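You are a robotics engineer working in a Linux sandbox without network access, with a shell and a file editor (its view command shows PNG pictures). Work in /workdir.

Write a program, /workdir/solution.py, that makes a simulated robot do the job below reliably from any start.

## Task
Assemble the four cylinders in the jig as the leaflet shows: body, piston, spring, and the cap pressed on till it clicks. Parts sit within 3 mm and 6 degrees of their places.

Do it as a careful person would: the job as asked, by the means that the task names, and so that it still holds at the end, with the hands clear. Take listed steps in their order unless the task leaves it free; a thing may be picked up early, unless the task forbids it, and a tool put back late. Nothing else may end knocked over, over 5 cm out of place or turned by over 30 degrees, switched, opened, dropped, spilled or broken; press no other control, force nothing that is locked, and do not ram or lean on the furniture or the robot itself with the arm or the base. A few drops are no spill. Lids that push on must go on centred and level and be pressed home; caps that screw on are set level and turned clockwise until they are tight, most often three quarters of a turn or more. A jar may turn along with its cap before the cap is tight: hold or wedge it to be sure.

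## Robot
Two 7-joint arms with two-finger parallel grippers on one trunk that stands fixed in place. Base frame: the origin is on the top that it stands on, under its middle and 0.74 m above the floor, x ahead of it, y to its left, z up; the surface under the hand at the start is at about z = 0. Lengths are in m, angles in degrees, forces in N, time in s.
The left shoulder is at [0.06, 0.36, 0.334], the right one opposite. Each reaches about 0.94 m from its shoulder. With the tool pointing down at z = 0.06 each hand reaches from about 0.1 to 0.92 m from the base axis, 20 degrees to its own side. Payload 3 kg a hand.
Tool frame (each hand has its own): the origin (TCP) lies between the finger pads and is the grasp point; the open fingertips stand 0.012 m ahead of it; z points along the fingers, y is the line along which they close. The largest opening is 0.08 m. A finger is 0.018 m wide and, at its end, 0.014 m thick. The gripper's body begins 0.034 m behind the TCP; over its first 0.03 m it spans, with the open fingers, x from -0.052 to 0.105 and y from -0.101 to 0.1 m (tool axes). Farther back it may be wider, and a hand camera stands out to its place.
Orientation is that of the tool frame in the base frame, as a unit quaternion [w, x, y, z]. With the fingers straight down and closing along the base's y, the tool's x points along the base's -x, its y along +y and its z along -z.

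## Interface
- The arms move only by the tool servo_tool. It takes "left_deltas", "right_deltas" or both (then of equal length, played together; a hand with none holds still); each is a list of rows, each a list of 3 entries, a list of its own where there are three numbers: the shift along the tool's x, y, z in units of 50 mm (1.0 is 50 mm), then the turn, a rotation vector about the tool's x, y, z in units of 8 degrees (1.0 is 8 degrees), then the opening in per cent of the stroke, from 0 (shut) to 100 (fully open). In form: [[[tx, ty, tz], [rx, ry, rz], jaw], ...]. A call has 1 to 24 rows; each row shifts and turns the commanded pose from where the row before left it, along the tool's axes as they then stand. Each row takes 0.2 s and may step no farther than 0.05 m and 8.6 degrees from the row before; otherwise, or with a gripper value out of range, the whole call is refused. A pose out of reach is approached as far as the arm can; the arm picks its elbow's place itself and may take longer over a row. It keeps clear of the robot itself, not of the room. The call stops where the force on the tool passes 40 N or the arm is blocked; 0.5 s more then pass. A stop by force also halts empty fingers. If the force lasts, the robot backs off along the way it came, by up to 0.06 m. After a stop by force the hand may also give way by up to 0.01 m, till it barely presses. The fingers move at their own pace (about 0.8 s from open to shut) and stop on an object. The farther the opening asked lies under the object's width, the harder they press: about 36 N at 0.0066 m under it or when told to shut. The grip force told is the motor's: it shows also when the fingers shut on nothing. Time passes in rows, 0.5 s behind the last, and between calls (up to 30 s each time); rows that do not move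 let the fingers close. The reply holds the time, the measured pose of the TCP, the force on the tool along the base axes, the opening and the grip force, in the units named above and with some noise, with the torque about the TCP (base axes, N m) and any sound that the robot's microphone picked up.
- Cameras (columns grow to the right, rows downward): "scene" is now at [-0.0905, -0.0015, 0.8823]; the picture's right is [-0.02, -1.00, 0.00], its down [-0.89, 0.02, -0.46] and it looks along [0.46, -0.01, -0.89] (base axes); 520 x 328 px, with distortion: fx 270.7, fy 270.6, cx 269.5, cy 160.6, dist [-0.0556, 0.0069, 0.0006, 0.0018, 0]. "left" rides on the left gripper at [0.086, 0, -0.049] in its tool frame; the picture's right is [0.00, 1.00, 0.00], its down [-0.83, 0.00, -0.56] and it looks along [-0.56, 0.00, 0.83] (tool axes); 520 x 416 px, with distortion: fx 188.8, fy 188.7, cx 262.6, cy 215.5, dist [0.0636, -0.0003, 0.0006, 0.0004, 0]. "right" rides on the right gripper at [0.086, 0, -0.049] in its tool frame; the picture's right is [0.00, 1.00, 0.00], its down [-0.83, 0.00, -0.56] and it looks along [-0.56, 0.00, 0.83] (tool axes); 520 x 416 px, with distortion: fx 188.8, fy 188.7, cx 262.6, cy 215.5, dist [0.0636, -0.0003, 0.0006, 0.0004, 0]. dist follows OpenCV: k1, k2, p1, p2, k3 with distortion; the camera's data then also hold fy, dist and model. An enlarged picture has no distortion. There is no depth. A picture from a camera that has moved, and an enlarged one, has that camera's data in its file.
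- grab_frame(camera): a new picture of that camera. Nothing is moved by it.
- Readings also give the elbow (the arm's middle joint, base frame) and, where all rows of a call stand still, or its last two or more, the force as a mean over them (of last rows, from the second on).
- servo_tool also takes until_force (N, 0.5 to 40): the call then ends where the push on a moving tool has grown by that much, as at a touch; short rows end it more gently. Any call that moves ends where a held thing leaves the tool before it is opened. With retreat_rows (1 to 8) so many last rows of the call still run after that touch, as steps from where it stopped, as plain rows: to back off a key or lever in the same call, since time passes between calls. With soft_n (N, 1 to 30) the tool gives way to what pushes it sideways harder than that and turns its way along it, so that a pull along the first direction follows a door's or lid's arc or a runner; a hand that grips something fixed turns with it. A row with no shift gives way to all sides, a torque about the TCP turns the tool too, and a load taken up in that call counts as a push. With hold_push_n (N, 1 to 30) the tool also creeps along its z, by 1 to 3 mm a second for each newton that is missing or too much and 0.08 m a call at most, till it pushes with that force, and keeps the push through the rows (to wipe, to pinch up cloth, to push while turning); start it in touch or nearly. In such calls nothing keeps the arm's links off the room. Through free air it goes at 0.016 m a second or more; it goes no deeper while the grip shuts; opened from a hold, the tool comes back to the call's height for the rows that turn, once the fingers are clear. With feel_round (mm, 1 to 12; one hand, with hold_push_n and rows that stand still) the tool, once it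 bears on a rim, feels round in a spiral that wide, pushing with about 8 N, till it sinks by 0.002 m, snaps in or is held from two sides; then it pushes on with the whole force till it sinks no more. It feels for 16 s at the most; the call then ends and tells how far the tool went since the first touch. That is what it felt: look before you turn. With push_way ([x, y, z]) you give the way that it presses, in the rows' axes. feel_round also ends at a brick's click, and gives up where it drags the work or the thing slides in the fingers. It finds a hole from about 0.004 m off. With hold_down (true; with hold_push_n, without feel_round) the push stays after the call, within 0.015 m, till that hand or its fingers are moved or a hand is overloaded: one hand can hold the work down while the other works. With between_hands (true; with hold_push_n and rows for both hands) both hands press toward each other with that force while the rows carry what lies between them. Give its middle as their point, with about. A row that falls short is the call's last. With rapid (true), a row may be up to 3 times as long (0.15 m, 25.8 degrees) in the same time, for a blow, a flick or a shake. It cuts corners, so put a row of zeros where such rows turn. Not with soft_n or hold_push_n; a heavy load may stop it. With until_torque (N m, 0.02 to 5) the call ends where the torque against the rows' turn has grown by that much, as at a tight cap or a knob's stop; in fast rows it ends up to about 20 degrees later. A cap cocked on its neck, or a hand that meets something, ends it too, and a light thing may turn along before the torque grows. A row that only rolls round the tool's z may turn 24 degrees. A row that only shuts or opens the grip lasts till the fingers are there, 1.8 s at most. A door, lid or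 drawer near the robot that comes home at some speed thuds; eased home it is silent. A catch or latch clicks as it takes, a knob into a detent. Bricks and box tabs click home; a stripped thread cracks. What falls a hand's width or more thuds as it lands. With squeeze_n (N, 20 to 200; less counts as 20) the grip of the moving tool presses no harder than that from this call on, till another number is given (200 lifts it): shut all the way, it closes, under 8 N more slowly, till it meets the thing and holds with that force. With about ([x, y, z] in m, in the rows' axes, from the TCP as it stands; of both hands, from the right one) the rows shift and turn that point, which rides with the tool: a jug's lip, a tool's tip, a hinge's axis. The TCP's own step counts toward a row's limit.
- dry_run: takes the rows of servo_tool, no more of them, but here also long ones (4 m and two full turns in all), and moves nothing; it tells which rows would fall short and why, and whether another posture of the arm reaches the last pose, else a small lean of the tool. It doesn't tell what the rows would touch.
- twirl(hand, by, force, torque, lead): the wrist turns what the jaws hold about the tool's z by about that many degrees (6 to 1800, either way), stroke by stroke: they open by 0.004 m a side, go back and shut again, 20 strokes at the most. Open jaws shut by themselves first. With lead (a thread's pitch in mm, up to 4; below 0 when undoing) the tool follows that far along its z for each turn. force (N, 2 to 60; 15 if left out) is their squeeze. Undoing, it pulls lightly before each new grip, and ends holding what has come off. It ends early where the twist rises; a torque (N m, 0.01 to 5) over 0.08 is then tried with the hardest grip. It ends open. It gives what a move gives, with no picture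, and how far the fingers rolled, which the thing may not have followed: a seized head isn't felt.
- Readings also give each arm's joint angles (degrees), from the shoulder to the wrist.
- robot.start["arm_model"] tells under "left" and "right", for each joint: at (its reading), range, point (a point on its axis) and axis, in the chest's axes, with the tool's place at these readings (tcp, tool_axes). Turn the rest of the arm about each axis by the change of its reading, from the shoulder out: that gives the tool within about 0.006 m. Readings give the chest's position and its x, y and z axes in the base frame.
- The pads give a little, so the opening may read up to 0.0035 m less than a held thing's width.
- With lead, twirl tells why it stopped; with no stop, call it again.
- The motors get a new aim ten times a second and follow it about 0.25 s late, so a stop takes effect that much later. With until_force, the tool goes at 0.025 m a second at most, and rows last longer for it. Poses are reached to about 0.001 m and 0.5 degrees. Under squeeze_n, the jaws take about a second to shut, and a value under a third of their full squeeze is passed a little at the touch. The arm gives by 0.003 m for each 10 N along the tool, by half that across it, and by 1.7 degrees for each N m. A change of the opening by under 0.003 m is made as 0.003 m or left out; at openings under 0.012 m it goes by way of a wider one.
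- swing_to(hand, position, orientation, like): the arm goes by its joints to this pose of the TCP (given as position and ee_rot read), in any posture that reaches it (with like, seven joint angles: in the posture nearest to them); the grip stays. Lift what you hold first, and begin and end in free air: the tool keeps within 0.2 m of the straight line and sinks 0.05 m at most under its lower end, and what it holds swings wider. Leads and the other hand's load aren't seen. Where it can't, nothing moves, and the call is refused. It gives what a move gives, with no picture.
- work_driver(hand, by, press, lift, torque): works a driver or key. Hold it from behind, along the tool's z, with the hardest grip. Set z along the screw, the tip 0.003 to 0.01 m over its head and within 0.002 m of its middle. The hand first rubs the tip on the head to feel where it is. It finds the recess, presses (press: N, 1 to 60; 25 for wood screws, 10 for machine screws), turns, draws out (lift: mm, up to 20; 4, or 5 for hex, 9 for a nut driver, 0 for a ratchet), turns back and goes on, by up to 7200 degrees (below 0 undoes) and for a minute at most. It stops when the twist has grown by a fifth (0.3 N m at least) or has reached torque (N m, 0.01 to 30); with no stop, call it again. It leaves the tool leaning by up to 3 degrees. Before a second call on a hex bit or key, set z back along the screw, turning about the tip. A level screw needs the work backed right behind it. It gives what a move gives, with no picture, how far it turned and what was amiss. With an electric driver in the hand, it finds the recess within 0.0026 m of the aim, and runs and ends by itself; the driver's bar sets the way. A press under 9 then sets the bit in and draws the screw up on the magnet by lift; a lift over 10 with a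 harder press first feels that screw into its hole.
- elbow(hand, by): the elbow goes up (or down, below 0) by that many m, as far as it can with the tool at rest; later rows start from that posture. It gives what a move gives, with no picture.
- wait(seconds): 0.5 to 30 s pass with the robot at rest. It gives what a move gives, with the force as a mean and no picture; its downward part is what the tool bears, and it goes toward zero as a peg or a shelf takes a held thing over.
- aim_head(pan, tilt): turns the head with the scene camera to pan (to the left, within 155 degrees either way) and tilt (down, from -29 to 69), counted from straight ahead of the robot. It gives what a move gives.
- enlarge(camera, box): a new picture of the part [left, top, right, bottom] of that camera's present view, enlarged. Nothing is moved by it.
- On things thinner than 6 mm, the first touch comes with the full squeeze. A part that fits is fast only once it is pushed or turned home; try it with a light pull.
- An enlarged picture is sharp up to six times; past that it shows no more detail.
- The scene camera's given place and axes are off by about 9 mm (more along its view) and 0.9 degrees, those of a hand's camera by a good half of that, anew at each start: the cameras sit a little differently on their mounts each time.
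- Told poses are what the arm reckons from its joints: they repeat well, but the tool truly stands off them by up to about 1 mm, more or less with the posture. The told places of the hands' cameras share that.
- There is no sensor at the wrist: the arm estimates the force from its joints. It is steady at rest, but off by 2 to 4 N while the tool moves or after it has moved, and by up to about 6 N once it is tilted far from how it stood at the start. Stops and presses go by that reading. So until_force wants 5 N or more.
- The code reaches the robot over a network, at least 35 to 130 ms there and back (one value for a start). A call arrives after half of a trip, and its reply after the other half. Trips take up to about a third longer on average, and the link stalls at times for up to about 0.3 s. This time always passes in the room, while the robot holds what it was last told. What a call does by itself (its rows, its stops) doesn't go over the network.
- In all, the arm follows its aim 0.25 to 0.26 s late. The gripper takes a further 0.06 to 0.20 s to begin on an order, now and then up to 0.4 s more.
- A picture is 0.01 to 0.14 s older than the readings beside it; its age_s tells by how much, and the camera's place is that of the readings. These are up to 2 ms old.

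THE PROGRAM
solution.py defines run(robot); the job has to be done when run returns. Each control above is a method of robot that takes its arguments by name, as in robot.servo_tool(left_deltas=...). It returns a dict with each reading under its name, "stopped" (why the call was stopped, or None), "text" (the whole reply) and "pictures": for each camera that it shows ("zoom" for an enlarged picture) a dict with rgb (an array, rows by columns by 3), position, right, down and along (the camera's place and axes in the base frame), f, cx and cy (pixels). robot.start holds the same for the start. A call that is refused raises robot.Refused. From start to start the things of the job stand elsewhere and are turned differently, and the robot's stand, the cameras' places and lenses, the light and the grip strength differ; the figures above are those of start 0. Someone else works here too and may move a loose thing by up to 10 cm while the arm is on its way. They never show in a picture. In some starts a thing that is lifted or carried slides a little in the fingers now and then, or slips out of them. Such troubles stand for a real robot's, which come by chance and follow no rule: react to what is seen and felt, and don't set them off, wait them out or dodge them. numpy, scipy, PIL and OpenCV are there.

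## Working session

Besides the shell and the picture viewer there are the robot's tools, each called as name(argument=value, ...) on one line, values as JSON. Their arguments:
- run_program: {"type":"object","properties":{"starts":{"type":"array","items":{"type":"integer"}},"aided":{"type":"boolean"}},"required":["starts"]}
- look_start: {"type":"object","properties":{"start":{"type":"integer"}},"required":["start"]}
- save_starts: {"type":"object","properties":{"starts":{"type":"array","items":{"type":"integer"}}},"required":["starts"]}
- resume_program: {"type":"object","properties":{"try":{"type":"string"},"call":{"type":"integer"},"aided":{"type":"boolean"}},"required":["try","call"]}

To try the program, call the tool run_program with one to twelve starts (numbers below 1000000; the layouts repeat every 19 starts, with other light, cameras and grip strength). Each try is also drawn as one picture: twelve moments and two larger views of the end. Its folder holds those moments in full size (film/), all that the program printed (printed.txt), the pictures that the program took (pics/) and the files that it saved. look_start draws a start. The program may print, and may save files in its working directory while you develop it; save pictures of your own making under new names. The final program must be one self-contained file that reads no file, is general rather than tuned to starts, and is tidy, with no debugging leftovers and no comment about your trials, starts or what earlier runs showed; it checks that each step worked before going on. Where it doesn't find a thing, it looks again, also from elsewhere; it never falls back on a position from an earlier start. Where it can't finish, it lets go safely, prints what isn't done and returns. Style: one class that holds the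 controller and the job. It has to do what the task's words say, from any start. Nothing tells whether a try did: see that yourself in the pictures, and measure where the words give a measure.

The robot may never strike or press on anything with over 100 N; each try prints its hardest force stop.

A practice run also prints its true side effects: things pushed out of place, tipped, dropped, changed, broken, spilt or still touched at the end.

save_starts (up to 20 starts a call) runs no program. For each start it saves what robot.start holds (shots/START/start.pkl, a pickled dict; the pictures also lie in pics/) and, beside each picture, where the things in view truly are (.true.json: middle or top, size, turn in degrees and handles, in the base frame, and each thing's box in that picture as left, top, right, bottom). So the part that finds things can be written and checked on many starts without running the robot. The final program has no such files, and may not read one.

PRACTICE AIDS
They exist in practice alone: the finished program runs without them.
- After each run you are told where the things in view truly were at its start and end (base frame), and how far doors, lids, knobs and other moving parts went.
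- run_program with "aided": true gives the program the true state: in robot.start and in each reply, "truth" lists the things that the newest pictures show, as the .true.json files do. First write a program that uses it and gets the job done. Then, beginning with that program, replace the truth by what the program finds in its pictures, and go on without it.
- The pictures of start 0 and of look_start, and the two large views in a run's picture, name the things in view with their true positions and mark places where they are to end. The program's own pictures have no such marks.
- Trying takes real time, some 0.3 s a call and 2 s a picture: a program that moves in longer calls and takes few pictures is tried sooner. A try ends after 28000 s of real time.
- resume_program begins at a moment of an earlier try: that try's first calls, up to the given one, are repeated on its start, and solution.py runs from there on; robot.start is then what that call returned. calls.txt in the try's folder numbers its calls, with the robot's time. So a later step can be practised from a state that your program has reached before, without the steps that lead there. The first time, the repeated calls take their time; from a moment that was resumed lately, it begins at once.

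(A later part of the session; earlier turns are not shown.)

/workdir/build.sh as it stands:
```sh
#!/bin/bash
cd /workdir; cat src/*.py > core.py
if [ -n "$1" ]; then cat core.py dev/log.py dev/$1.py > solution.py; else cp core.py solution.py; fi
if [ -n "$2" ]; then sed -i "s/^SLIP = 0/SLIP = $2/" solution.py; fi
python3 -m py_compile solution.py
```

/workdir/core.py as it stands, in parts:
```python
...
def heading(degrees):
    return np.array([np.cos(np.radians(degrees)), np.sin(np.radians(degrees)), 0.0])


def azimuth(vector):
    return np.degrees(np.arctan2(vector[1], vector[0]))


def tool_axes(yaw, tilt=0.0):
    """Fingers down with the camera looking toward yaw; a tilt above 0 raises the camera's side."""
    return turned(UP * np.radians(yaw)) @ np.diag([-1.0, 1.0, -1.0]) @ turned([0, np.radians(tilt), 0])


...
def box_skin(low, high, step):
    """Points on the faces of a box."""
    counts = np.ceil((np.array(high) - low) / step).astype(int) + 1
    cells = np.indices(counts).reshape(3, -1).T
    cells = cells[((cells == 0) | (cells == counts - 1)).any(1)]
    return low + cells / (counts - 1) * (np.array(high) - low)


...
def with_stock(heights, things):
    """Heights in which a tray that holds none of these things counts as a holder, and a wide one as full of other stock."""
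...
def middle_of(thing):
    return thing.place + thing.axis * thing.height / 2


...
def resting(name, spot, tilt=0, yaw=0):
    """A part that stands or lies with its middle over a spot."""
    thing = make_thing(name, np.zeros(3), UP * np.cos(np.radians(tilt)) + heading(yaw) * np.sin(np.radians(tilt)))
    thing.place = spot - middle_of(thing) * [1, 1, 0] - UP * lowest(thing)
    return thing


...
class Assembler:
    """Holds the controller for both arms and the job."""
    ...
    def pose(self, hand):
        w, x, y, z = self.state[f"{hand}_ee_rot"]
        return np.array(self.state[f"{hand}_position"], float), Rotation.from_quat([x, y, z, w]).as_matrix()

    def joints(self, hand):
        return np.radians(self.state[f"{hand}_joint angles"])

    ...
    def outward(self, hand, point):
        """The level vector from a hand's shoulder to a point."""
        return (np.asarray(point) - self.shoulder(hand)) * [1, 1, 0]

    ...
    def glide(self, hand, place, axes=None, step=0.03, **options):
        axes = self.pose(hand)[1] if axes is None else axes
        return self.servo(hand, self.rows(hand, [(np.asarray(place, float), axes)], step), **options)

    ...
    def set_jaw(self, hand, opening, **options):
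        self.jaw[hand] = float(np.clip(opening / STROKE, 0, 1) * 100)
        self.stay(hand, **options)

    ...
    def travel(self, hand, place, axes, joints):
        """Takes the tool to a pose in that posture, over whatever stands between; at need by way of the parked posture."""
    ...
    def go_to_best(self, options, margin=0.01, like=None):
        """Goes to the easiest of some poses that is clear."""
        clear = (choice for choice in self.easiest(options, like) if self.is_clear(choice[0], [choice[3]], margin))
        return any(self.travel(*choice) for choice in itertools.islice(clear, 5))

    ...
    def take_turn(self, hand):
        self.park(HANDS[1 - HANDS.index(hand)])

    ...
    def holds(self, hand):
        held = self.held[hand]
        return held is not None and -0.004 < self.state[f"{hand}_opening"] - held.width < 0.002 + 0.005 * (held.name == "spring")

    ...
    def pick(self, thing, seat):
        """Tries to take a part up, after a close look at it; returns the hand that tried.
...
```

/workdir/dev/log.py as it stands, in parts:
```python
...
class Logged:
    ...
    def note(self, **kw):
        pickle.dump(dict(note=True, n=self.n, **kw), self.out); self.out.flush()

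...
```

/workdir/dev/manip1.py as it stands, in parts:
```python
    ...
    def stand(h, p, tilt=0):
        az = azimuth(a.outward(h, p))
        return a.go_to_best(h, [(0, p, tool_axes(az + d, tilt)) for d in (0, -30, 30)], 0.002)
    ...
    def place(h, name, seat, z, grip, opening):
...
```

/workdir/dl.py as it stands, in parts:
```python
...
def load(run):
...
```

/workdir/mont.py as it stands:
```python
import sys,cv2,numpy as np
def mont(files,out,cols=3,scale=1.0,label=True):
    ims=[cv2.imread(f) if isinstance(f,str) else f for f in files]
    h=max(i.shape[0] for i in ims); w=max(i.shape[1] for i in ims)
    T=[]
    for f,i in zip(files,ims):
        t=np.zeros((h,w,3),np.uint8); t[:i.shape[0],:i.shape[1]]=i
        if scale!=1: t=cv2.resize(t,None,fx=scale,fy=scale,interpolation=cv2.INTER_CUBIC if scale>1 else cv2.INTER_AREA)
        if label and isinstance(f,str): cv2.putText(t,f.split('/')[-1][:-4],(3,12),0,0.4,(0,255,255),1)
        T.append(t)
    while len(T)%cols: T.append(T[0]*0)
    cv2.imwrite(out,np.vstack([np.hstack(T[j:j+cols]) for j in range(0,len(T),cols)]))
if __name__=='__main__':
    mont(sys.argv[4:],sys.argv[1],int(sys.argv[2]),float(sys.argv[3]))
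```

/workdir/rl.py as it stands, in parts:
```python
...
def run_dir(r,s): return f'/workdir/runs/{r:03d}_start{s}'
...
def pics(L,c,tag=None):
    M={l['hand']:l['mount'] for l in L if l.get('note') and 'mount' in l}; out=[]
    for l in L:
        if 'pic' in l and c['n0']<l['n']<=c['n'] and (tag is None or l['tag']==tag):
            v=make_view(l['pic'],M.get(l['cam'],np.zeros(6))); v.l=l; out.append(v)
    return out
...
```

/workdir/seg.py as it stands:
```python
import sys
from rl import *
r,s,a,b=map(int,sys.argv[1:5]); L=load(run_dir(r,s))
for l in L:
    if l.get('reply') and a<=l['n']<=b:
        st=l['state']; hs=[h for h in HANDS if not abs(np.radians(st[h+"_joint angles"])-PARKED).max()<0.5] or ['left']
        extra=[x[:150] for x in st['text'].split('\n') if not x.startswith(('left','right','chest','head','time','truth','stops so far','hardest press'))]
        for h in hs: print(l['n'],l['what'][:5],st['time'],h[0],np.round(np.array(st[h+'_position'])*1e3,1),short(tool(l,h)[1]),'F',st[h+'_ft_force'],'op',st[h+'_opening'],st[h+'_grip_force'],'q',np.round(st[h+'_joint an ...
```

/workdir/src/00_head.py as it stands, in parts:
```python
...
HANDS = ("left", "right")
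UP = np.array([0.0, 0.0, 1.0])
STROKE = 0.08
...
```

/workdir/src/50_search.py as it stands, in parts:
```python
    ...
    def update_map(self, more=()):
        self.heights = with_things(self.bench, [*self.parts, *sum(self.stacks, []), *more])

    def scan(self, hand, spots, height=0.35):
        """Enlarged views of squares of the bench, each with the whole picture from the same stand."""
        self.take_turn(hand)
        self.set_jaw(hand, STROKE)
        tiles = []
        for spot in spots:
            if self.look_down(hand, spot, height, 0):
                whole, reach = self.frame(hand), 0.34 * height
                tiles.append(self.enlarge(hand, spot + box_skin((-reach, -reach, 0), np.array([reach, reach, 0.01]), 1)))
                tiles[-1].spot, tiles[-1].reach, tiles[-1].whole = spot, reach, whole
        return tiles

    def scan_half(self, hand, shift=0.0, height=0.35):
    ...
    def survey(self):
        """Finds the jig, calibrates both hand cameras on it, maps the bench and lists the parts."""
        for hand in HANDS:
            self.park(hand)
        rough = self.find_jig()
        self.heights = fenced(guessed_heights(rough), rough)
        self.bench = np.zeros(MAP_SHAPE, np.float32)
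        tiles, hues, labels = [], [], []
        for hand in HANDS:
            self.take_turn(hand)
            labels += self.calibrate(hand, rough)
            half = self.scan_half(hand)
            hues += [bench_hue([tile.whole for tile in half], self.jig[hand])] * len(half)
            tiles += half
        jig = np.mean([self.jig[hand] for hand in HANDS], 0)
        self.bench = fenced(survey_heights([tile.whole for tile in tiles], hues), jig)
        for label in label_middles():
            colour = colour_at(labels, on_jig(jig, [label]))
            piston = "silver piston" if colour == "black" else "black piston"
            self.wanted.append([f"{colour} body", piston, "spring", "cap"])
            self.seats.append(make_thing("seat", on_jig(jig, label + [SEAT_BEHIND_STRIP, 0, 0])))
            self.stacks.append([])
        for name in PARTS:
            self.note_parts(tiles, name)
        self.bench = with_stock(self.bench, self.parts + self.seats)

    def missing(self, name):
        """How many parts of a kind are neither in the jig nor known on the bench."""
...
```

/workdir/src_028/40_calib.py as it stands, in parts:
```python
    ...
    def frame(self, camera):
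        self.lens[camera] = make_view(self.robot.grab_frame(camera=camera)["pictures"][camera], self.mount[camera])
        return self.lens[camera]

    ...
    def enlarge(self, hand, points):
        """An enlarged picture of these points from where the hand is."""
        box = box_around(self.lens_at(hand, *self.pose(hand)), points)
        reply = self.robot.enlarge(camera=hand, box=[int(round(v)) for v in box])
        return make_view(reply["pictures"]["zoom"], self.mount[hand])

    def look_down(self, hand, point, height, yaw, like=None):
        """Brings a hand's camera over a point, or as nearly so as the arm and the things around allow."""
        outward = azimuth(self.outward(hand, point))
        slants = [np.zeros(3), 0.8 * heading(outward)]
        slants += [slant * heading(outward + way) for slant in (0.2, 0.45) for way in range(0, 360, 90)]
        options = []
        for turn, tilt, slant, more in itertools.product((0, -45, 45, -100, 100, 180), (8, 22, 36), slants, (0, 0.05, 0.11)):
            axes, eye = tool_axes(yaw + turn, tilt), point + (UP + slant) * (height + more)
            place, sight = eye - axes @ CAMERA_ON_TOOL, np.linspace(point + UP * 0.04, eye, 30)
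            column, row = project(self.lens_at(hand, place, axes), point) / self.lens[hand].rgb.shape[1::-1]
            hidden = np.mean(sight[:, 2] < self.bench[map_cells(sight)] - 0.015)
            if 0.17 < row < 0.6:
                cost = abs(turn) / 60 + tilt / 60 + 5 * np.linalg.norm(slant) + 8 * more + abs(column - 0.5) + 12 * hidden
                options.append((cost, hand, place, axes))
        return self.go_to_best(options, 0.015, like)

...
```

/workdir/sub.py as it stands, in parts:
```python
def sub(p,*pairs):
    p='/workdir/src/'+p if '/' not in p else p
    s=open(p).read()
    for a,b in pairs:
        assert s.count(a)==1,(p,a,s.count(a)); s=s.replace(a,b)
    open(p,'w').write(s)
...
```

```bash
cd /workdir && cat > t81.py <<'EOF'
# pictures between calls: RUN START FROM TO [cols scale]
from rl import *
from mont import mont
r,s,a,b=map(int,sys.argv[1:5]); L=load(run_dir(r,s))
V=pics(L,dict(n0=a,n=b)); ims=[]
for v in V:
    im=bgr(v,1); cv2.putText(im,f"{v.l['n']} {v.l['tag']}",(3,14),0,0.5,(0,255,255),1); ims.append(im)
print(len(ims)); mont(ims,'o.png',int(sys.argv[5]) if len(sys.argv)>5 else 3,float(sys.argv[6]) if len(sys.argv)>6 else 1.0)
EOF
python3 t81.py 29 103 918 932 3; python3 seg.py 29 103 884 898; python3 seg.py 29 103 931 938;  python3 seg.py 29 107 944 949; python3 seg.py 29 107 973 979
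```

```text
5
885 servo 1261.8 l [431.6 162.2 107.8] R(yaw 15 tilt 8) F [-0.4, 1.0, -1.7] op 0.0529 0.0 q [ 29   7  -2 148  11  31  32]
886 servo 1263.8 l [431.3 161.  150.1] R(yaw 15 tilt 8) F [-1.3, -0.7, -1.3] op 0.0529 0.0 q [ 29   0  -2 148   9  38  35]
888 swing 1265.5 l [505.8 238.8 424.8] R(yaw 5 tilt 4) F [0.2, -0.1, -0.7] op 0.0529 0.0 q [ 14 -16  -1 122   4  77  17]
889 swing 1267.2 l [355.2 359.9 687.3] R(yaw 0 tilt -0) F [1.4, 0.8, 0.2] op 0.0529 0.0 q [  0 -32   0  95   0 117   0]
890 servo 1268.3 l [355.5 359.7 686.2] R(yaw 0 tilt 0) F [0.5, -0.3, 0.8] op 0.0529 0.1 q [  0 -32   0  95   0 117   0]
891 servo 1269.4 l [355.6 359.7 686.2] R(yaw 0 tilt 0) F [0.5, -0.3, 0.7] op 0.0529 0.1 q [  0 -32   0  95   0 117   0]
892 swing 1274.1 l [395.2 106.4 150.5] R(yaw 15 tilt -20) F [-0.1, 0.6, 0.1] op 0.0529 0.2 q [140  33 -86 156  47  20  28]
893 servo 1275.6 l [349.4 141.   77.2] R(yaw 15 tilt -21) F [-1.3, 0.5, 2.4] op 0.0529 0.1 q [116  24 -54 163  55  -1  26]
894 servo 1277.6 l [349.4 140.   43.3] R(yaw 15 tilt -20) F [-0.4, -0.2, 1.7] op 0.0529 0.1 q [ 86  24 -26 160  53 -11  24]
895 servo 1281.1 l [354.8 141.2  25.7] R(yaw 15 tilt -20) F [-0.2, 0.7, 1.4] op 0.0529 0.1 q [ 78  27 -18 159  50 -15  27]
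896 servo 1283.1 l [354.7 141.7  26.5] R(yaw 15 tilt -20) F [0.7, -0.3, 4.4] op 0.0 19.1 q [ 77  27 -18 159  50 -15  27]
897 servo 1284.4 l [354.6 141.8  26.6] R(yaw 15 tilt -20) F [0.9, 0.2, 1.9] op 0.0119 0.1 q [ 77  27 -18 159  50 -15  27]
898 servo 1286.0 l [347.3 139.4  63.6] R(yaw 15 tilt -20) F [-0.2, 1.2, 0.6] op 0.0119 0.1 q [105  24 -42 162  58  -5  23]
932 servo 1339.3 r [412.9 206.  106.2] R(yaw 45 tilt 8) F [0.4, -0.8, -0.4] op 0.0529 0.1 q [ 34  45  29  91 -22  58  25]
933 servo 1341.2 r [360.9 153.5  60.5] R(yaw 45 tilt 15) F [1.0, -0.9, -1.2] op 0.0529 0.1 q [ 32  43  30 103 -20  55  26]
934 servo 1342.8 r [360.3 154.1  39.8] R(yaw 45 tilt 15) F [0.7, 1.0, 1.3] op 0.0529 0.1 q [ 32  45  29 102 -21  54  26]
935 servo 1346.3 r [358.3 150.3  25.7] R(yaw 45 tilt 15) F [0.4, -0.2, 5.7] op 0.0529 0.1 q [ 33  46  28 103 -22  51  27]
936 servo 1347.3 r [357.  151.1  26.5] R(yaw 45 tilt 15) F [0.9, 0.7, 0.5] op 0.0256 0.0 q [ 33  46  28 103 -22  52  27] stopped in row 1 (right hand): the force on the tool passed its limit at 40 N (the readings are from after the stop); the commanded pose is now the me
937 servo 1348.5 r [357.  151.1  26.4] R(yaw 45 tilt 15) F [0.8, 0.5, -0.4] op 0.0378 0.0 q [ 33  46  28 103 -22  52  27]
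938 servo 1350.0 r [362.6 155.2  65.1] R(yaw 45 tilt 15) F [0.4, -0.1, -2.4] op 0.0378 0.2 q [ 32  42  29 103 -20  56  26]
945 servo 1226.5 l [241.9 -37.7 105.6] R(yaw -105 tilt 8) F [0.8, -0.2, 0.8] op 0.027 0.0 q [ 34  11  31 145 -20  33 -23]
946 servo 1227.7 l [262.1  35.6  53.9] R(yaw -105 tilt 15) F [-0.9, -0.3, 1.9] op 0.027 0.0 q [ 34  15  23 149 -34  31 -16]
947 servo 1229.4 l [262.3  34.6  38.7] R(yaw -105 tilt 15) F [-2.7, -0.1, 1.5] op 0.027 0.2 q [ 36  18  21 148 -38  30 -14] stopped in row 5 (left hand): the force on the tool changed by as much as was asked; the commanded pose now lies on the row's line, as far along as th
948 servo 1230.2 l [262.6  35.4  39.4] R(yaw -105 tilt 15) F [-0.7, 0.2, -1.3] op 0.027 0.1 q [ 35  18  21 148 -37  30 -14]
949 servo 1231.8 l [260.3  29.4  77.7] R(yaw -105 tilt 15) F [-0.5, 1.7, 0.3] op 0.027 0.2 q [ 33  11  26 150 -28  34 -21]
974 servo 1269.0 r [279.1 114.5 106.8] R(yaw 75 tilt 8) F [-3.1, 0.3, 0.7] op 0.0272 0.1 q [ 36  23  29 126 -19  42   4]
975 servo 1270.4 r [257.6  30.6  57.3] R(yaw 90 tilt -20) F [-2.6, -1.0, 1.1] op 0.0272 0.0 q [ 35  22  16 155 -32 -13  -8]
976 servo 1272.0 r [260.3  31.8  39.1] R(yaw 90 tilt -20) F [-4.5, -0.2, 7.5] op 0.027 0.1 q [ 40  26  11 153 -30 -16 -10]
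977 servo 1273.3 r [259.8  32.   39.3] R(yaw 90 tilt -20) F [-1.6, 0.6, 3.5] op 0.0272 0.3 q [ 42  25  10 154 -29 -16 -11] stopped in row 4 (right hand): the force on the tool changed by as much as was asked; the commanded pose now lies on the row's line, as far along as t
978 servo 1274.1 r [259.8  31.3  39.4] R(yaw 90 tilt -20) F [-2.6, -0.5, 1.9] op 0.0272 0.3 q [ 40  25  12 153 -30 -15 -10]
979 servo 1275.6 r [260.   22.2  76.2] R(yaw 90 tilt -20) F [-3.3, 0.2, 2.5] op 0.0272 0.0 q [ 26  18  23 156 -36 -11  -6]
```

View /workdir/o.png

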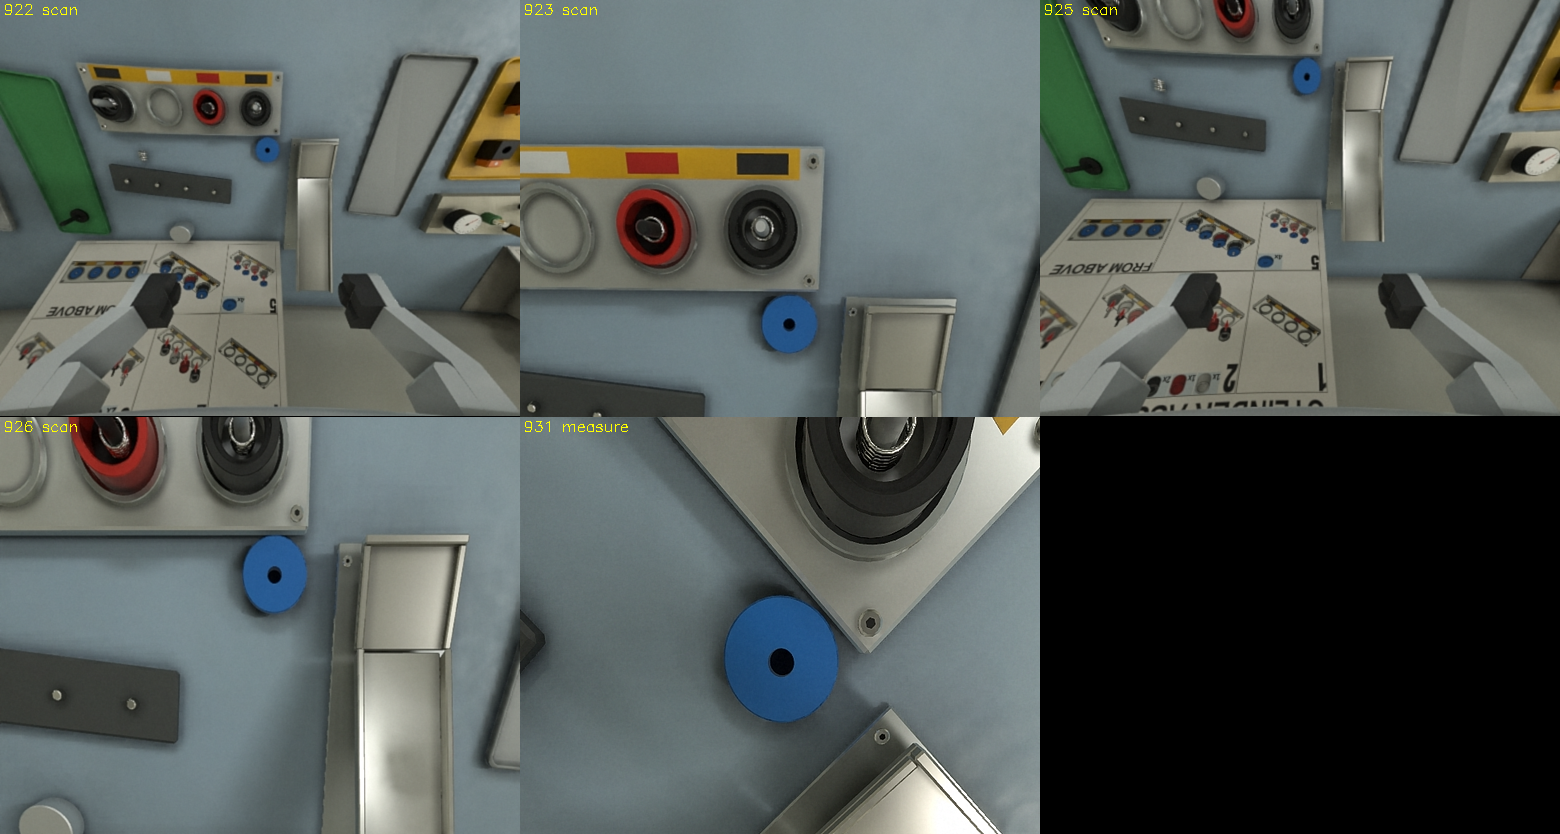

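```bash
cd /workdir && cp -r src src_029 && cat sub.py && cat dl.py && python3 - <<'EOF'
from sub import *
sub('40_calib.py',
 ('''    def look_down(self, hand, point, height, yaw, like=None):
        """Brings a hand's camera over a point, or as nearly so as the arm and the things around allow."""''',
  '''    def look_down(self, hand, point, height, yaw, like=None, upward=UP):
        """Brings a hand's camera over a point, straight or aslant, or as nearly so as the arm and the things around allow."""'''),
 ('point + (UP + slant) * (height + more)','point + (upward + slant) * (height + more)'))
sub('50_search.py',
 ('''                whole, reach = self.frame(hand), 0.34 * height
                tiles.append(self.enlarge(hand, spot + box_skin((-reach, -reach, 0), np.array([reach, reach, 0.01]), 1)))
                tiles[-1].spot, tiles[-1].reach, tiles[-1].whole = spot, reach, whole
        return tiles
''','''                tiles.append(self.tile(hand, spot, 0.34 * height))
                tiles[-1].whole = self.frame(hand)
        return tiles

    def tile(self, hand, spot, reach):
        """An enlarged view of a square of the bench, with the stand from which it is taken."""
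        tile = self.enlarge(hand, spot + box_skin((-reach, -reach, 0), np.array([reach, reach, 0.01]), 1))
        tile.spot, tile.reach, tile.stand = spot, reach, (hand, *self.pose(hand), self.joints(hand))
        return tile
'''),
 ('''        self.bench = with_stock(self.bench, self.parts + self.seats)
''','''        self.bench = with_stock(self.bench, self.parts + self.seats)
        self.tiles, self.stock = tiles, list(self.parts)
'''))
EOF
cat > dev/drops.py <<'EOF'


def run(robot):
    R = Logged(robot); a = Assembler(R); R.a = a
    NAMES={'black cylinder body':'black body','red cylinder body':'red body','silver cylinder body':'silver body','small silver piston':'silver piston','large black piston':'black piston','return spring':'spring','blue end cap':'cap'}
    out = open('trace.txt', 'w'); real = sys.stdout; sys.stdout = out; done = []
    rng = np.random.default_rng(int(abs(robot.start['left_position'][0]) * 1e4))
    def tiled(t): return dict(spot=t.spot, reach=t.reach, stand=t.stand, n=t.n)
    tile = a.tile
    def tile2(*args):
        t = tile(*args); t.n = R.n; return t
    a.tile = tile2
    try:
        a.survey()
        for h in HANDS: R.note(hand=h, mount=a.mount[h], jig=a.jig[h])
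        R.note(bench=a.bench.astype(np.float16), parts=a.parts, tiles=[tiled(t) for t in a.tiles], seats=a.seats, stacks=a.stacks)
        todo = list(a.parts); rng.shuffle(todo)
        todo = [t for t in todo if t.name != 'spring'] + [t for t in todo if t.name == 'spring'][:2]; rng.shuffle(todo)
        for thing in todo:
            hand = a.pick(thing, 1)
            if not a.holds(hand): a.held[hand] = None; continue
            jig = a.jig[hand]
            for _ in range(6):
                p = np.array([rng.uniform(0.22, 0.46), np.clip(thing.place[1], jig[1] - 0.17, jig[1] + 0.17) + rng.uniform(-0.14, 0.14), rng.uniform(0.09, 0.13)])
                tilt = rng.choice([10, 30, 50, 70, 85])
                if a.go_to_best([(0, hand, p + UP * more, tool_axes(y, tilt)) for y in range(0, 360, 30) for more in (0, 0.03)]): break
            if a.holds(hand):
                a.jaw[hand] = 80.; a.glide(hand, a.pose(hand)[0] + heading(rng.uniform(0, 360)) * 0.04 + UP * 0.01, step=0.012)
            a.held[hand] = None; p = a.pose(hand)[0]; known = [middle_of(t) for t in a.parts if t.name == thing.name]
            a.take_turn(hand); a.set_jaw(hand, STROKE)
            if not a.look_down(hand, p * [1, 1, 0], 0.3, 0): continue
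            a.frame(hand)
            c = [t for t in R.truth if NAMES.get(t['name']) == thing.name and all(np.linalg.norm(np.array(t['centre']) - b) > 0.008 for b in known)]
            if not c: done.append(f'{thing.name}?'); continue
            t = min(c, key=lambda t: np.linalg.norm(np.array(t['centre'])[:2] - p[:2])); q = np.array(t['centre'])
            done.append(f"{thing.name.split()[-1]}{t['tilt']}")
            olds = sorted(a.tiles, key=lambda o: np.linalg.norm(o.spot - q) + 0.03 * (o.stand[0] != hand))
            hand = olds[0].stand[0]; a.take_turn(hand); a.set_jaw(hand, STROKE); news = []
            for old in [o for o in olds if o.stand[0] == hand][:3]:
                if a.travel(*old.stand): news.append((old.n, tiled(a.tile(hand, old.spot, old.reach))))
            views = []; q0 = q * [1, 1, 0] + UP * 0.012 + heading(rng.uniform(0, 360)) * 0.005; yaw = azimuth(a.outward(hand, q)); t0 = R.last['time']
            for up in [UP] + [UP + 0.55 * heading(yaw + w) for w in (-100, 0, 100)]:
                if a.look_down(hand, q0, 0.15, yaw, None, up):
                    a.enlarge(hand, q0 + 0.045 * box_skin(-np.ones(3), np.ones(3), 2) * [1, 1, 0.4]); views.append(R.n)
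            print('DROP', t, news and [n[0] for n in news], views, R.last['time'] - t0, flush=True)
            R.note(drop=thing.name, truth=t, news=news, views=views, aim=q0, parts=copy.deepcopy(a.parts))
            th = resting(thing.name, q * [1, 1, 0], t['tilt'], 0); th.place += q - middle_of(th)
            a.parts.append(th); a.update_map()
    except Exception:
        traceback.print_exc(file=out); traceback.print_exc(file=real)
    finally:
        sys.stdout = real; out.close()
    print(*done, 'calls', R.n)
EOF
./build.sh drops
```

```text
def sub(p,*pairs):
    p='/workdir/src/'+p if '/' not in p else p
    s=open(p).read()
    for a,b in pairs:
        assert s.count(a)==1,(p,a,s.count(a)); s=s.replace(a,b)
    open(p,'w').write(s)
def between(p,a,b,new):
    p='/workdir/src/'+p if '/' not in p else p
    s=open(p).read(); i=s.index(a); j=s.index(b,i) if b else len(s)
    open(p,'w').write(s[:i]+new+s[j:])
import pickle,cv2,numpy as np,glob
np.set_printoptions(precision=4,suppress=True,linewidth=200)
def load(run):
    if isinstance(run,int): run=glob.glob(f'/workdir/runs/{run:03d}_*')[0]
    L=[]
    with open(run+'/log.pkl','rb') as f:
        while True:
            try: l=pickle.load(f)
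            except Exception: break
            if 'pic' in l: l['pic']['rgb']=cv2.imdecode(l['pic']['rgb'],1)
            L.append(l)
    return L
def bgr(v,s=1):
    a=v.rgb if hasattr(v,'rgb') else v['pic']['rgb']
    im=np.ascontiguousarray(np.clip(a,0,255).astype(np.uint8)[...,::-1])
    return im if s==1 else cv2.resize(im,None,fx=s,fy=s,interpolation=cv2.INTER_CUBIC)
def views(L,tag,rigid=True):
    import core
    M={l['hand']:l['mount'] for l in L if l.get('note') and 'mount' in l}
    out=[]
    for l in L:
        if l.get('tag')==tag and 'pic' in l:
            v=core.make_view(l['pic'],M.get(l['cam'],np.zeros(6))); v.l=l; out.append(v)
    return out
def jigs(L): return {l['hand']:l['jig'] for l in L if l.get('note') and 'jig' in l}
def ortho(v,low,high,z,step):
    import core
    g=core.level_grid(low,high,z,step); u=core.project(v,g)
    im=core.sample(v.rgb,u)*core.in_picture(v,u)[...,None]
    return np.ascontiguousarray(np.clip(im,0,255).astype(np.uint8)[::-1,::-1,::-1])

def recal(L):
    import core
    for l in L:
        if l.get('note') and 'mount' in l:
            l['mount'],l['jig']=core.fit_mount([v for v in views(L,'cal') if v.l['cam']==l['hand']],l['jig'])
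    return L
```

run_program(starts=[108,109,110,111,112,113,114,115], aided=true)

```text
start 108: the program ran to its end; ended at 836 s after 550 calls; force stops 0; side effects: none; picture: runs/030_start108/film.png
truly, at the start (base frame, m): black cylinder body middle [0.368, 0.28, 0.041], turned -90.0 degrees; small silver piston middle [0.406, -0.13, 0.024], turned -95.0 degrees; return spring middle [0.3, 0.254, 0.007], turned -166.0 degrees; red cylinder body middle [0.377, 0.43, 0.017], turned -93.0 degrees; large black piston middle [0.286, -0.12, 0.024], turned -95.0 degrees; large black piston middle [0.466, -0.134, 0.024], turned -95.0 degrees; return spring middle [0.49, 0.112, 0.007], turned 164.0 degrees; black cylinder body middle [0.305, 0.434, 0.017], turned -93.0 degrees; small silver piston middle [0.346, -0.125, 0.024], turned -95.0 degrees; blue end cap middle [0.227, -0.285, 0.01], turned -84.0 degrees; blue end cap middle [0.295, -0.278, 0.01], turned -84.0 degrees; blue end cap middle [0.363, -0.271, 0.01], turned -84.0 degrees; blue end cap middle [0.43, -0.263, 0.01], turned -84.0 degrees; leaflet middle [0.64, 0.029, 0.133], turned -89.0 degrees; pressure gauge middle [0.473, 0.537, 0.027], turned -90.0 degrees; long grey tray middle [0.305, 0.434, 0.005], turned -93.0 degrees
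truly, at the end (base frame, m): black cylinder body middle [0.289, 0.141, 0.032], turned -29.0 degrees; small silver piston middle [0.309, -0.211, 0.008], turned 34.0 degrees; red cylinder body middle [0.409, 0.284, 0.048], turned 132.0 degrees; large black piston middle [0.38, -0.238, 0.012], turned 22.0 degrees; return spring middle [0.401, -0.046, 0.007], turned 128.0 degrees; silver cylinder body middle [0.354, 0.159, 0.019], turned -66.0 degrees; large black piston middle [0.481, 0.0, 0.009], turned -11.0 degrees; return spring middle [0.49, 0.112, 0.007], turned 164.0 degrees; black cylinder body middle [0.359, 0.434, 0.017], turned -84.0 degrees; small silver piston middle [0.401, -0.113, 0.024], turned -90.0 degrees; return spring middle [0.001, -0.161, 0.007], turned -129.0 degrees; blue end cap middle [0.445, 0.014, 0.016], turned -93.0 degrees; blue end cap middle [0.419, -0.068, 0.013], turned -99.0 degrees; blue end cap middle [0.226, -0.212, 0.006], turned 1.0 degrees; blue end cap middle [0.366, -0.017, 0.006], turned -63.0 degrees; long green tray middle [0.376, -0.127, 0.005], turned -95.0 degrees
body158 cap0 piston102 body26 spring90 piston103 cap0 body164 piston108 cap0 piston0 spring90 cap0 calls 550

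start 109: the program ran to its end; ended at 734 s after 498 calls; force stops 0; side effects: none; picture: runs/030_start109/film.png
truly, at the start (base frame, m): black cylinder body middle [0.368, 0.23, 0.041], turned -90.0 degrees; small silver piston middle [0.414, -0.187, 0.024], turned -87.0 degrees; red cylinder body middle [0.534, 0.353, 0.017], turned -100.0 degrees; large black piston middle [0.294, -0.192, 0.024], turned -87.0 degrees; return spring middle [0.376, 0.103, 0.007], turned 62.0 degrees; silver cylinder body middle [0.392, 0.379, 0.017], turned -100.0 degrees; large black piston middle [0.474, -0.184, 0.024], turned -87.0 degrees; black cylinder body middle [0.463, 0.366, 0.017], turned -100.0 degrees; small silver piston middle [0.354, -0.19, 0.024], turned -87.0 degrees; blue end cap middle [0.348, -0.313, 0.01], turned -90.0 degrees; blue end cap middle [0.416, -0.312, 0.01], turned -90.0 degrees; blue end cap middle [0.484, -0.312, 0.01], turned -90.0 degrees; blue end cap middle [0.552, -0.311, 0.01], turned -90.0 degrees; leaflet middle [0.642, -0.03, 0.133], turned -90.0 degrees; pressure gauge middle [0.473, 0.487, 0.027], turned -90.0 degrees; green air coupling middle [0.473, 0.543, 0.027], turned -90.0 degrees
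truly, at the end (base frame, m): black cylinder body middle [0.366, 0.23, 0.041], turned -90.0 degrees; small silver piston middle [0.356, 0.047, 0.02], turned 164.0 degrees; return spring middle [0.365, 0.003, 0.007], turned -64.0 degrees; red cylinder body middle [0.347, 0.071, 0.02], turned 93.0 degrees; large black piston middle [0.28, -0.167, 0.024], turned -98.0 degrees; return spring middle [0.376, 0.103, 0.007], turned 62.0 degrees; silver cylinder body middle [0.339, 0.307, 0.013], turned -94.0 degrees; large black piston middle [0.237, -0.153, 0.02], turned -77.0 degrees; return spring middle [0.207, 0.283, 0.007], turned 67.0 degrees; black cylinder body middle [0.119, 0.227, 0.013], turned -70.0 degrees; small silver piston middle [0.313, -0.213, 0.012], turned 141.0 degrees; return spring middle [0.183, -0.059, 0.007], turned -130.0 degrees; blue end cap middle [0.375, -0.325, 0.01], turned -89.0 degrees; blue end cap middle [0.292, -0.137, 0.019], turned -178.0 degrees; blue end cap middle [0.28, -0.193, 0.013], turned -74.0 degrees; blue end cap middle [0.212, -0.066, 0.006], turned -3.0 degrees
piston103 body180 cap90 spring180 piston0 body0 cap171 piston0 cap180 body0 body90 calls 498

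start 110: the program ran to its end; ended at 776 s after 531 calls; force stops 0; side effects: none; picture: runs/030_start110/film.png
truly, at the start (base frame, m): black cylinder body middle [0.368, 0.28, 0.041], turned -90.0 degrees; small silver piston middle [0.385, -0.151, 0.024], turned -90.0 degrees; return spring middle [0.368, 0.073, 0.007], turned -92.0 degrees; red cylinder body middle [0.397, 0.396, 0.017], turned -105.0 degrees; large black piston middle [0.265, -0.151, 0.024], turned -90.0 degrees; silver cylinder body middle [0.257, 0.433, 0.017], turned -105.0 degrees; large black piston middle [0.445, -0.151, 0.024], turned -90.0 degrees; return spring middle [0.436, 0.209, 0.007], turned 90.0 degrees; black cylinder body middle [0.327, 0.414, 0.017], turned -105.0 degrees; small silver piston middle [0.325, -0.151, 0.024], turned -90.0 degrees; return spring middle [0.46, 0.048, 0.007], turned 86.0 degrees; blue end cap middle [0.253, -0.334, 0.01], turned -71.0 degrees; blue end cap middle [0.318, -0.312, 0.01], turned -71.0 degrees; blue end cap middle [0.382, -0.29, 0.01], turned -71.0 degrees; blue end cap middle [0.446, -0.269, 0.01], turned -71.0 degrees; leaflet middle [0.642, 0.02, 0.133], turned -90.0 degrees
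truly, at the end (base frame, m): black cylinder body middle [0.289, 0.391, 0.024], turned -106.0 degrees; small silver piston middle [0.218, -0.107, 0.008], turned -53.0 degrees; return spring middle [0.368, 0.073, 0.007], turned -92.0 degrees; red cylinder body middle [0.269, 0.156, 0.034], turned -52.0 degrees; large black piston middle [0.319, -0.206, 0.009], turned 55.0 degrees; return spring middle [0.334, -0.069, 0.007], turned -92.0 degrees; silver cylinder body middle [0.354, 0.212, 0.02], turned 0.0 degrees; large black piston middle [0.383, -0.016, 0.014], turned -118.0 degrees; black cylinder body middle [0.504, 0.488, 0.02], turned -99.0 degrees; small silver piston middle [0.366, 0.047, 0.02], turned 24.0 degrees; return spring middle [0.46, 0.048, 0.007], turned 86.0 degrees; blue end cap middle [0.228, -0.217, 0.006], turned -123.0 degrees; blue end cap middle [0.318, -0.022, 0.027], turned 136.0 degrees; blue end cap middle [0.379, -0.034, 0.006], turned 55.0 degrees; blue end cap middle [0.421, -0.124, 0.014], turned 9.0 degrees; long green tray middle [0.356, -0.151, 0.005], turned -90.0 degrees
piston0 cap180 body90 piston103 cap169 cap180 body90 body90 spring90 cap180 body90 piston92 piston108 calls 531

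start 111: the program ran to its end; ended at 807 s after 560 calls; force stops 0; side effects: none; picture: runs/030_start111/film.png
truly, at the start (base frame, m): black cylinder body middle [0.378, 0.233, 0.041], turned -92.0 degrees; small silver piston middle [0.39, -0.166, 0.024], turned -89.0 degrees; return spring middle [0.576, 0.327, 0.007], turned 121.0 degrees; red cylinder body middle [0.404, 0.366, 0.017], turned -92.0 degrees; large black piston middle [0.27, -0.168, 0.024], turned -89.0 degrees; return spring middle [0.486, 0.034, 0.007], turned -40.0 degrees; silver cylinder body middle [0.26, 0.37, 0.017], turned -92.0 degrees; large black piston middle [0.45, -0.164, 0.024], turned -89.0 degrees; return spring middle [0.377, 0.106, 0.007], turned 100.0 degrees; black cylinder body middle [0.332, 0.368, 0.017], turned -92.0 degrees; small silver piston middle [0.33, -0.167, 0.024], turned -89.0 degrees; blue end cap middle [0.284, -0.309, 0.01], turned -102.0 degrees; blue end cap middle [0.351, -0.323, 0.01], turned -102.0 degrees; blue end cap middle [0.417, -0.337, 0.01], turned -102.0 degrees; blue end cap middle [0.484, -0.351, 0.01], turned -102.0 degrees; leaflet middle [0.642, -0.03, 0.133], turned -90.0 degrees
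truly, at the end (base frame, m): black cylinder body middle [0.092, 0.153, 0.013], turned 3.0 degrees; small silver piston middle [0.364, -0.177, 0.024], turned -84.0 degrees; red cylinder body middle [0.309, 0.244, 0.013], turned -121.0 degrees; large black piston middle [0.309, -0.136, 0.027], turned -116.0 degrees; return spring middle [0.38, 0.143, 0.007], turned 29.0 degrees; silver cylinder body middle [0.273, 0.298, 0.013], turned -53.0 degrees; large black piston middle [0.147, -0.283, 0.009], turned 157.0 degrees; return spring middle [0.382, 0.106, 0.007], turned 114.0 degrees; black cylinder body middle [0.529, 0.041, 0.02], turned 3.0 degrees; small silver piston middle [0.288, -0.145, 0.012], turned 62.0 degrees; return spring middle [0.214, 0.095, 0.007], turned -47.0 degrees; blue end cap middle [0.349, -0.226, 0.009], turned -103.0 degrees; blue end cap middle [0.292, -0.194, 0.011], turned -140.0 degrees; blue end cap middle [0.434, -0.168, 0.01], turned 9.0 degrees; blue end cap middle [0.135, -0.112, 0.006], turned 95.0 degrees; spring holder middle [0.413, 0.03, 0.009], turned -90.0 degrees
piston19 piston0 spring90 cap6 cap0 piston103 cap15 body90 body0 spring90 body0 body0 piston108 cap0 calls 560

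start 112: the program ran to its end; ended at 834 s after 568 calls; force stops 0; side effects: none; picture: runs/030_start112/film.png
truly, at the start (base frame, m): black cylinder body middle [0.377, 0.178, 0.041], turned -95.0 degrees; small silver piston middle [0.372, -0.211, 0.024], turned -76.0 degrees; red cylinder body middle [0.394, 0.329, 0.017], turned -84.0 degrees; large black piston middle [0.255, -0.239, 0.024], turned -76.0 degrees; silver cylinder body middle [0.251, 0.315, 0.017], turned -84.0 degrees; large black piston middle [0.43, -0.197, 0.024], turned -76.0 degrees; return spring middle [0.484, 0.092, 0.007], turned 16.0 degrees; black cylinder body middle [0.323, 0.322, 0.017], turned -84.0 degrees; small silver piston middle [0.313, -0.225, 0.024], turned -76.0 degrees; blue end cap middle [0.349, -0.402, 0.01], turned -80.0 degrees; blue end cap middle [0.416, -0.391, 0.01], turned -80.0 degrees; blue end cap middle [0.483, -0.38, 0.01], turned -80.0 degrees; blue end cap middle [0.551, -0.368, 0.01], turned -80.0 degrees; leaflet middle [0.642, -0.078, 0.133], turned -91.0 degrees; pressure gauge middle [0.473, 0.437, 0.027], turned -90.0 degrees; green air coupling middle [0.473, 0.493, 0.027], turned -90.0 degrees
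truly, at the end (base frame, m): black cylinder body middle [0.152, 0.289, 0.02], turned -29.0 degrees; small silver piston middle [0.483, -0.274, 0.02], turned -10.0 degrees; red cylinder body middle [0.213, 0.106, 0.013], turned 154.0 degrees; large black piston middle [0.369, -0.177, 0.016], turned 39.0 degrees; return spring middle [0.455, 0.006, 0.007], turned 112.0 degrees; silver cylinder body middle [0.532, 0.149, 0.017], turned 48.0 degrees; large black piston middle [0.292, -0.21, 0.024], turned -39.0 degrees; return spring middle [0.289, 0.084, 0.021], turned 58.0 degrees; black cylinder body middle [0.246, 0.23, 0.013], turned -84.0 degrees; small silver piston middle [0.357, -0.121, 0.008], turned 70.0 degrees; blue end cap middle [0.387, -0.141, 0.009], turned -122.0 degrees; blue end cap middle [0.369, -0.068, 0.006], turned -168.0 degrees; blue end cap middle [0.299, -0.259, 0.014], turned -136.0 degrees; blue end cap middle [0.408, -0.213, 0.01], turned -93.0 degrees; leaflet middle [0.642, -0.079, 0.133], turned -91.0 degrees; spring holder middle [0.413, -0.021, 0.009], turned -90.0 degrees
body180 body0 cap169 cap15 piston99 cap12 body92 spring180 piston87 spring90 body0 cap0 piston0 piston0 calls 568

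start 113: the program ran to its end; ended at 849 s after 546 calls; force stops 0; side effects: none; picture: runs/030_start113/film.png
truly, at the start (base frame, m): black cylinder body middle [0.368, 0.18, 0.041], turned -90.0 degrees; small silver piston middle [0.352, -0.233, 0.024], turned -99.0 degrees; return spring middle [0.502, 0.07, 0.007], turned -101.0 degrees; red cylinder body middle [0.433, 0.293, 0.017], turned -85.0 degrees; large black piston middle [0.233, -0.215, 0.024], turned -99.0 degrees; silver cylinder body middle [0.29, 0.282, 0.017], turned -85.0 degrees; large black piston middle [0.411, -0.242, 0.024], turned -99.0 degrees; black cylinder body middle [0.362, 0.288, 0.017], turned -85.0 degrees; small silver piston middle [0.292, -0.224, 0.024], turned -99.0 degrees; blue end cap middle [0.334, -0.387, 0.01], turned -83.0 degrees; blue end cap middle [0.402, -0.379, 0.01], turned -83.0 degrees; blue end cap middle [0.469, -0.371, 0.01], turned -83.0 degrees; blue end cap middle [0.537, -0.363, 0.01], turned -83.0 degrees; leaflet middle [0.642, -0.08, 0.133], turned -90.0 degrees; pressure gauge middle [0.473, 0.437, 0.027], turned -90.0 degrees; long grey tray middle [0.362, 0.288, 0.005], turned -85.0 degrees
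truly, at the end (base frame, m): black cylinder body middle [0.382, -0.064, 0.02], turned -13.0 degrees; small silver piston middle [0.284, -0.287, 0.008], turned 107.0 degrees; return spring middle [0.529, 0.046, 0.007], turned 73.0 degrees; red cylinder body middle [0.289, 0.144, 0.013], turned -115.0 degrees; large black piston middle [0.343, -0.076, 0.009], turned 173.0 degrees; return spring middle [0.425, 0.096, 0.007], turned 37.0 degrees; silver cylinder body middle [0.355, 0.109, 0.013], turned 138.0 degrees; large black piston middle [0.295, -0.255, 0.011], turned -152.0 degrees; return spring middle [0.164, -0.046, 0.007], turned 60.0 degrees; black cylinder body middle [0.466, -0.105, 0.013], turned -3.0 degrees; small silver piston middle [0.32, -0.243, 0.024], turned -90.0 degrees; return spring middle [0.484, 0.101, 0.007], turned -18.0 degrees; blue end cap middle [0.318, -0.292, 0.009], turned -66.0 degrees; blue end cap middle [0.372, -0.131, 0.006], turned 30.0 degrees; blue end cap middle [0.442, -0.15, 0.006], turned -114.0 degrees; blue end cap middle [0.266, -0.208, 0.01], turned -98.0 degrees
cap4 piston108 cap180 body0 spring90 body0 cap31 piston95 body180 cap13 body23 spring0 piston103 calls 546

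start 114: the program ran to its end; ended at 913 s after 589 calls; force stops 0; side effects: none; picture: runs/030_start114/film.png
truly, at the start (base frame, m): black cylinder body middle [0.368, 0.18, 0.041], turned -90.0 degrees; small silver piston middle [0.397, -0.223, 0.024], turned -91.0 degrees; return spring middle [0.39, 0.07, 0.007], turned 67.0 degrees; red cylinder body middle [0.431, 0.343, 0.017], turned -89.0 degrees; large black piston middle [0.277, -0.22, 0.024], turned -91.0 degrees; return spring middle [0.521, -0.101, 0.007], turned -15.0 degrees; silver cylinder body middle [0.287, 0.341, 0.017], turned -89.0 degrees; large black piston middle [0.457, -0.225, 0.024], turned -91.0 degrees; return spring middle [0.389, 0.241, 0.007], turned -171.0 degrees; black cylinder body middle [0.359, 0.342, 0.017], turned -89.0 degrees; return spring middle [0.512, 0.03, 0.007], turned 144.0 degrees; blue end cap middle [0.219, -0.415, 0.01], turned -87.0 degrees; blue end cap middle [0.287, -0.412, 0.01], turned -87.0 degrees; blue end cap middle [0.355, -0.408, 0.01], turned -87.0 degrees; blue end cap middle [0.423, -0.404, 0.01], turned -87.0 degrees; leaflet middle [0.652, -0.111, 0.133], turned -90.0 degrees
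truly, at the end (base frame, m): black cylinder body middle [0.354, -0.143, 0.013], turned 98.0 degrees; small silver piston middle [0.361, -0.197, 0.012], turned 143.0 degrees; return spring middle [0.39, 0.07, 0.007], turned 67.0 degrees; red cylinder body middle [0.208, 0.22, 0.013], turned -13.0 degrees; large black piston middle [0.482, 0.043, 0.009], turned -45.0 degrees; silver cylinder body middle [0.432, 0.112, 0.023], turned -124.0 degrees; large black piston middle [0.388, -0.057, 0.014], turned 176.0 degrees; return spring middle [0.336, 0.248, 0.007], turned 1.0 degrees; black cylinder body middle [0.087, -0.095, 0.013], turned 74.0 degrees; small silver piston middle [0.366, -0.234, 0.012], turned -153.0 degrees; return spring middle [0.512, 0.03, 0.007], turned 144.0 degrees; blue end cap middle [0.247, -0.235, 0.014], turned -113.0 degrees; blue end cap middle [0.313, -0.202, 0.01], turned -1.0 degrees; blue end cap middle [0.534, -0.249, 0.006], turned 16.0 degrees; blue end cap middle [0.35, -0.08, 0.011], turned -47.0 degrees; spring holder middle [0.421, 0.031, 0.009], turned -100.0 degrees
cap180 body180 piston103 cap22 body0 body0 spring0 cap13 piston103 body180 cap17 spring180 piston91 piston108 calls 589

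start 115: the program ran to its end; ended at 651 s after 440 calls; force stops 0; side effects: none; picture: runs/030_start115/film.png
truly, at the start (base frame, m): black cylinder body middle [0.368, 0.28, 0.041], turned -90.0 degrees; small silver piston middle [0.357, -0.155, 0.024], turned -89.0 degrees; red cylinder body middle [0.533, 0.422, 0.017], turned -74.0 degrees; large black piston middle [0.237, -0.157, 0.024], turned -89.0 degrees; return spring middle [0.515, 0.034, 0.007], turned 80.0 degrees; silver cylinder body middle [0.394, 0.382, 0.017], turned -74.0 degrees; large black piston middle [0.417, -0.154, 0.024], turned -89.0 degrees; black cylinder body middle [0.463, 0.402, 0.017], turned -74.0 degrees; small silver piston middle [0.297, -0.156, 0.024], turned -89.0 degrees; return spring middle [0.395, -0.343, 0.007], turned 170.0 degrees; blue end cap middle [0.184, -0.272, 0.01], turned -92.0 degrees; blue end cap middle [0.252, -0.275, 0.01], turned -92.0 degrees; blue end cap middle [0.319, -0.278, 0.01], turned -92.0 degrees; blue end cap middle [0.387, -0.281, 0.01], turned -92.0 degrees; leaflet middle [0.649, 0.011, 0.133], turned -89.0 degrees; pressure gauge middle [0.473, 0.537, 0.027], turned -90.0 degrees
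truly, at the end (base frame, m): 
body89 piston99 piston103 body180 spring0 piston103 cap180 cap? cap? red body? cap? black piston? black body? spring? calls 440
```

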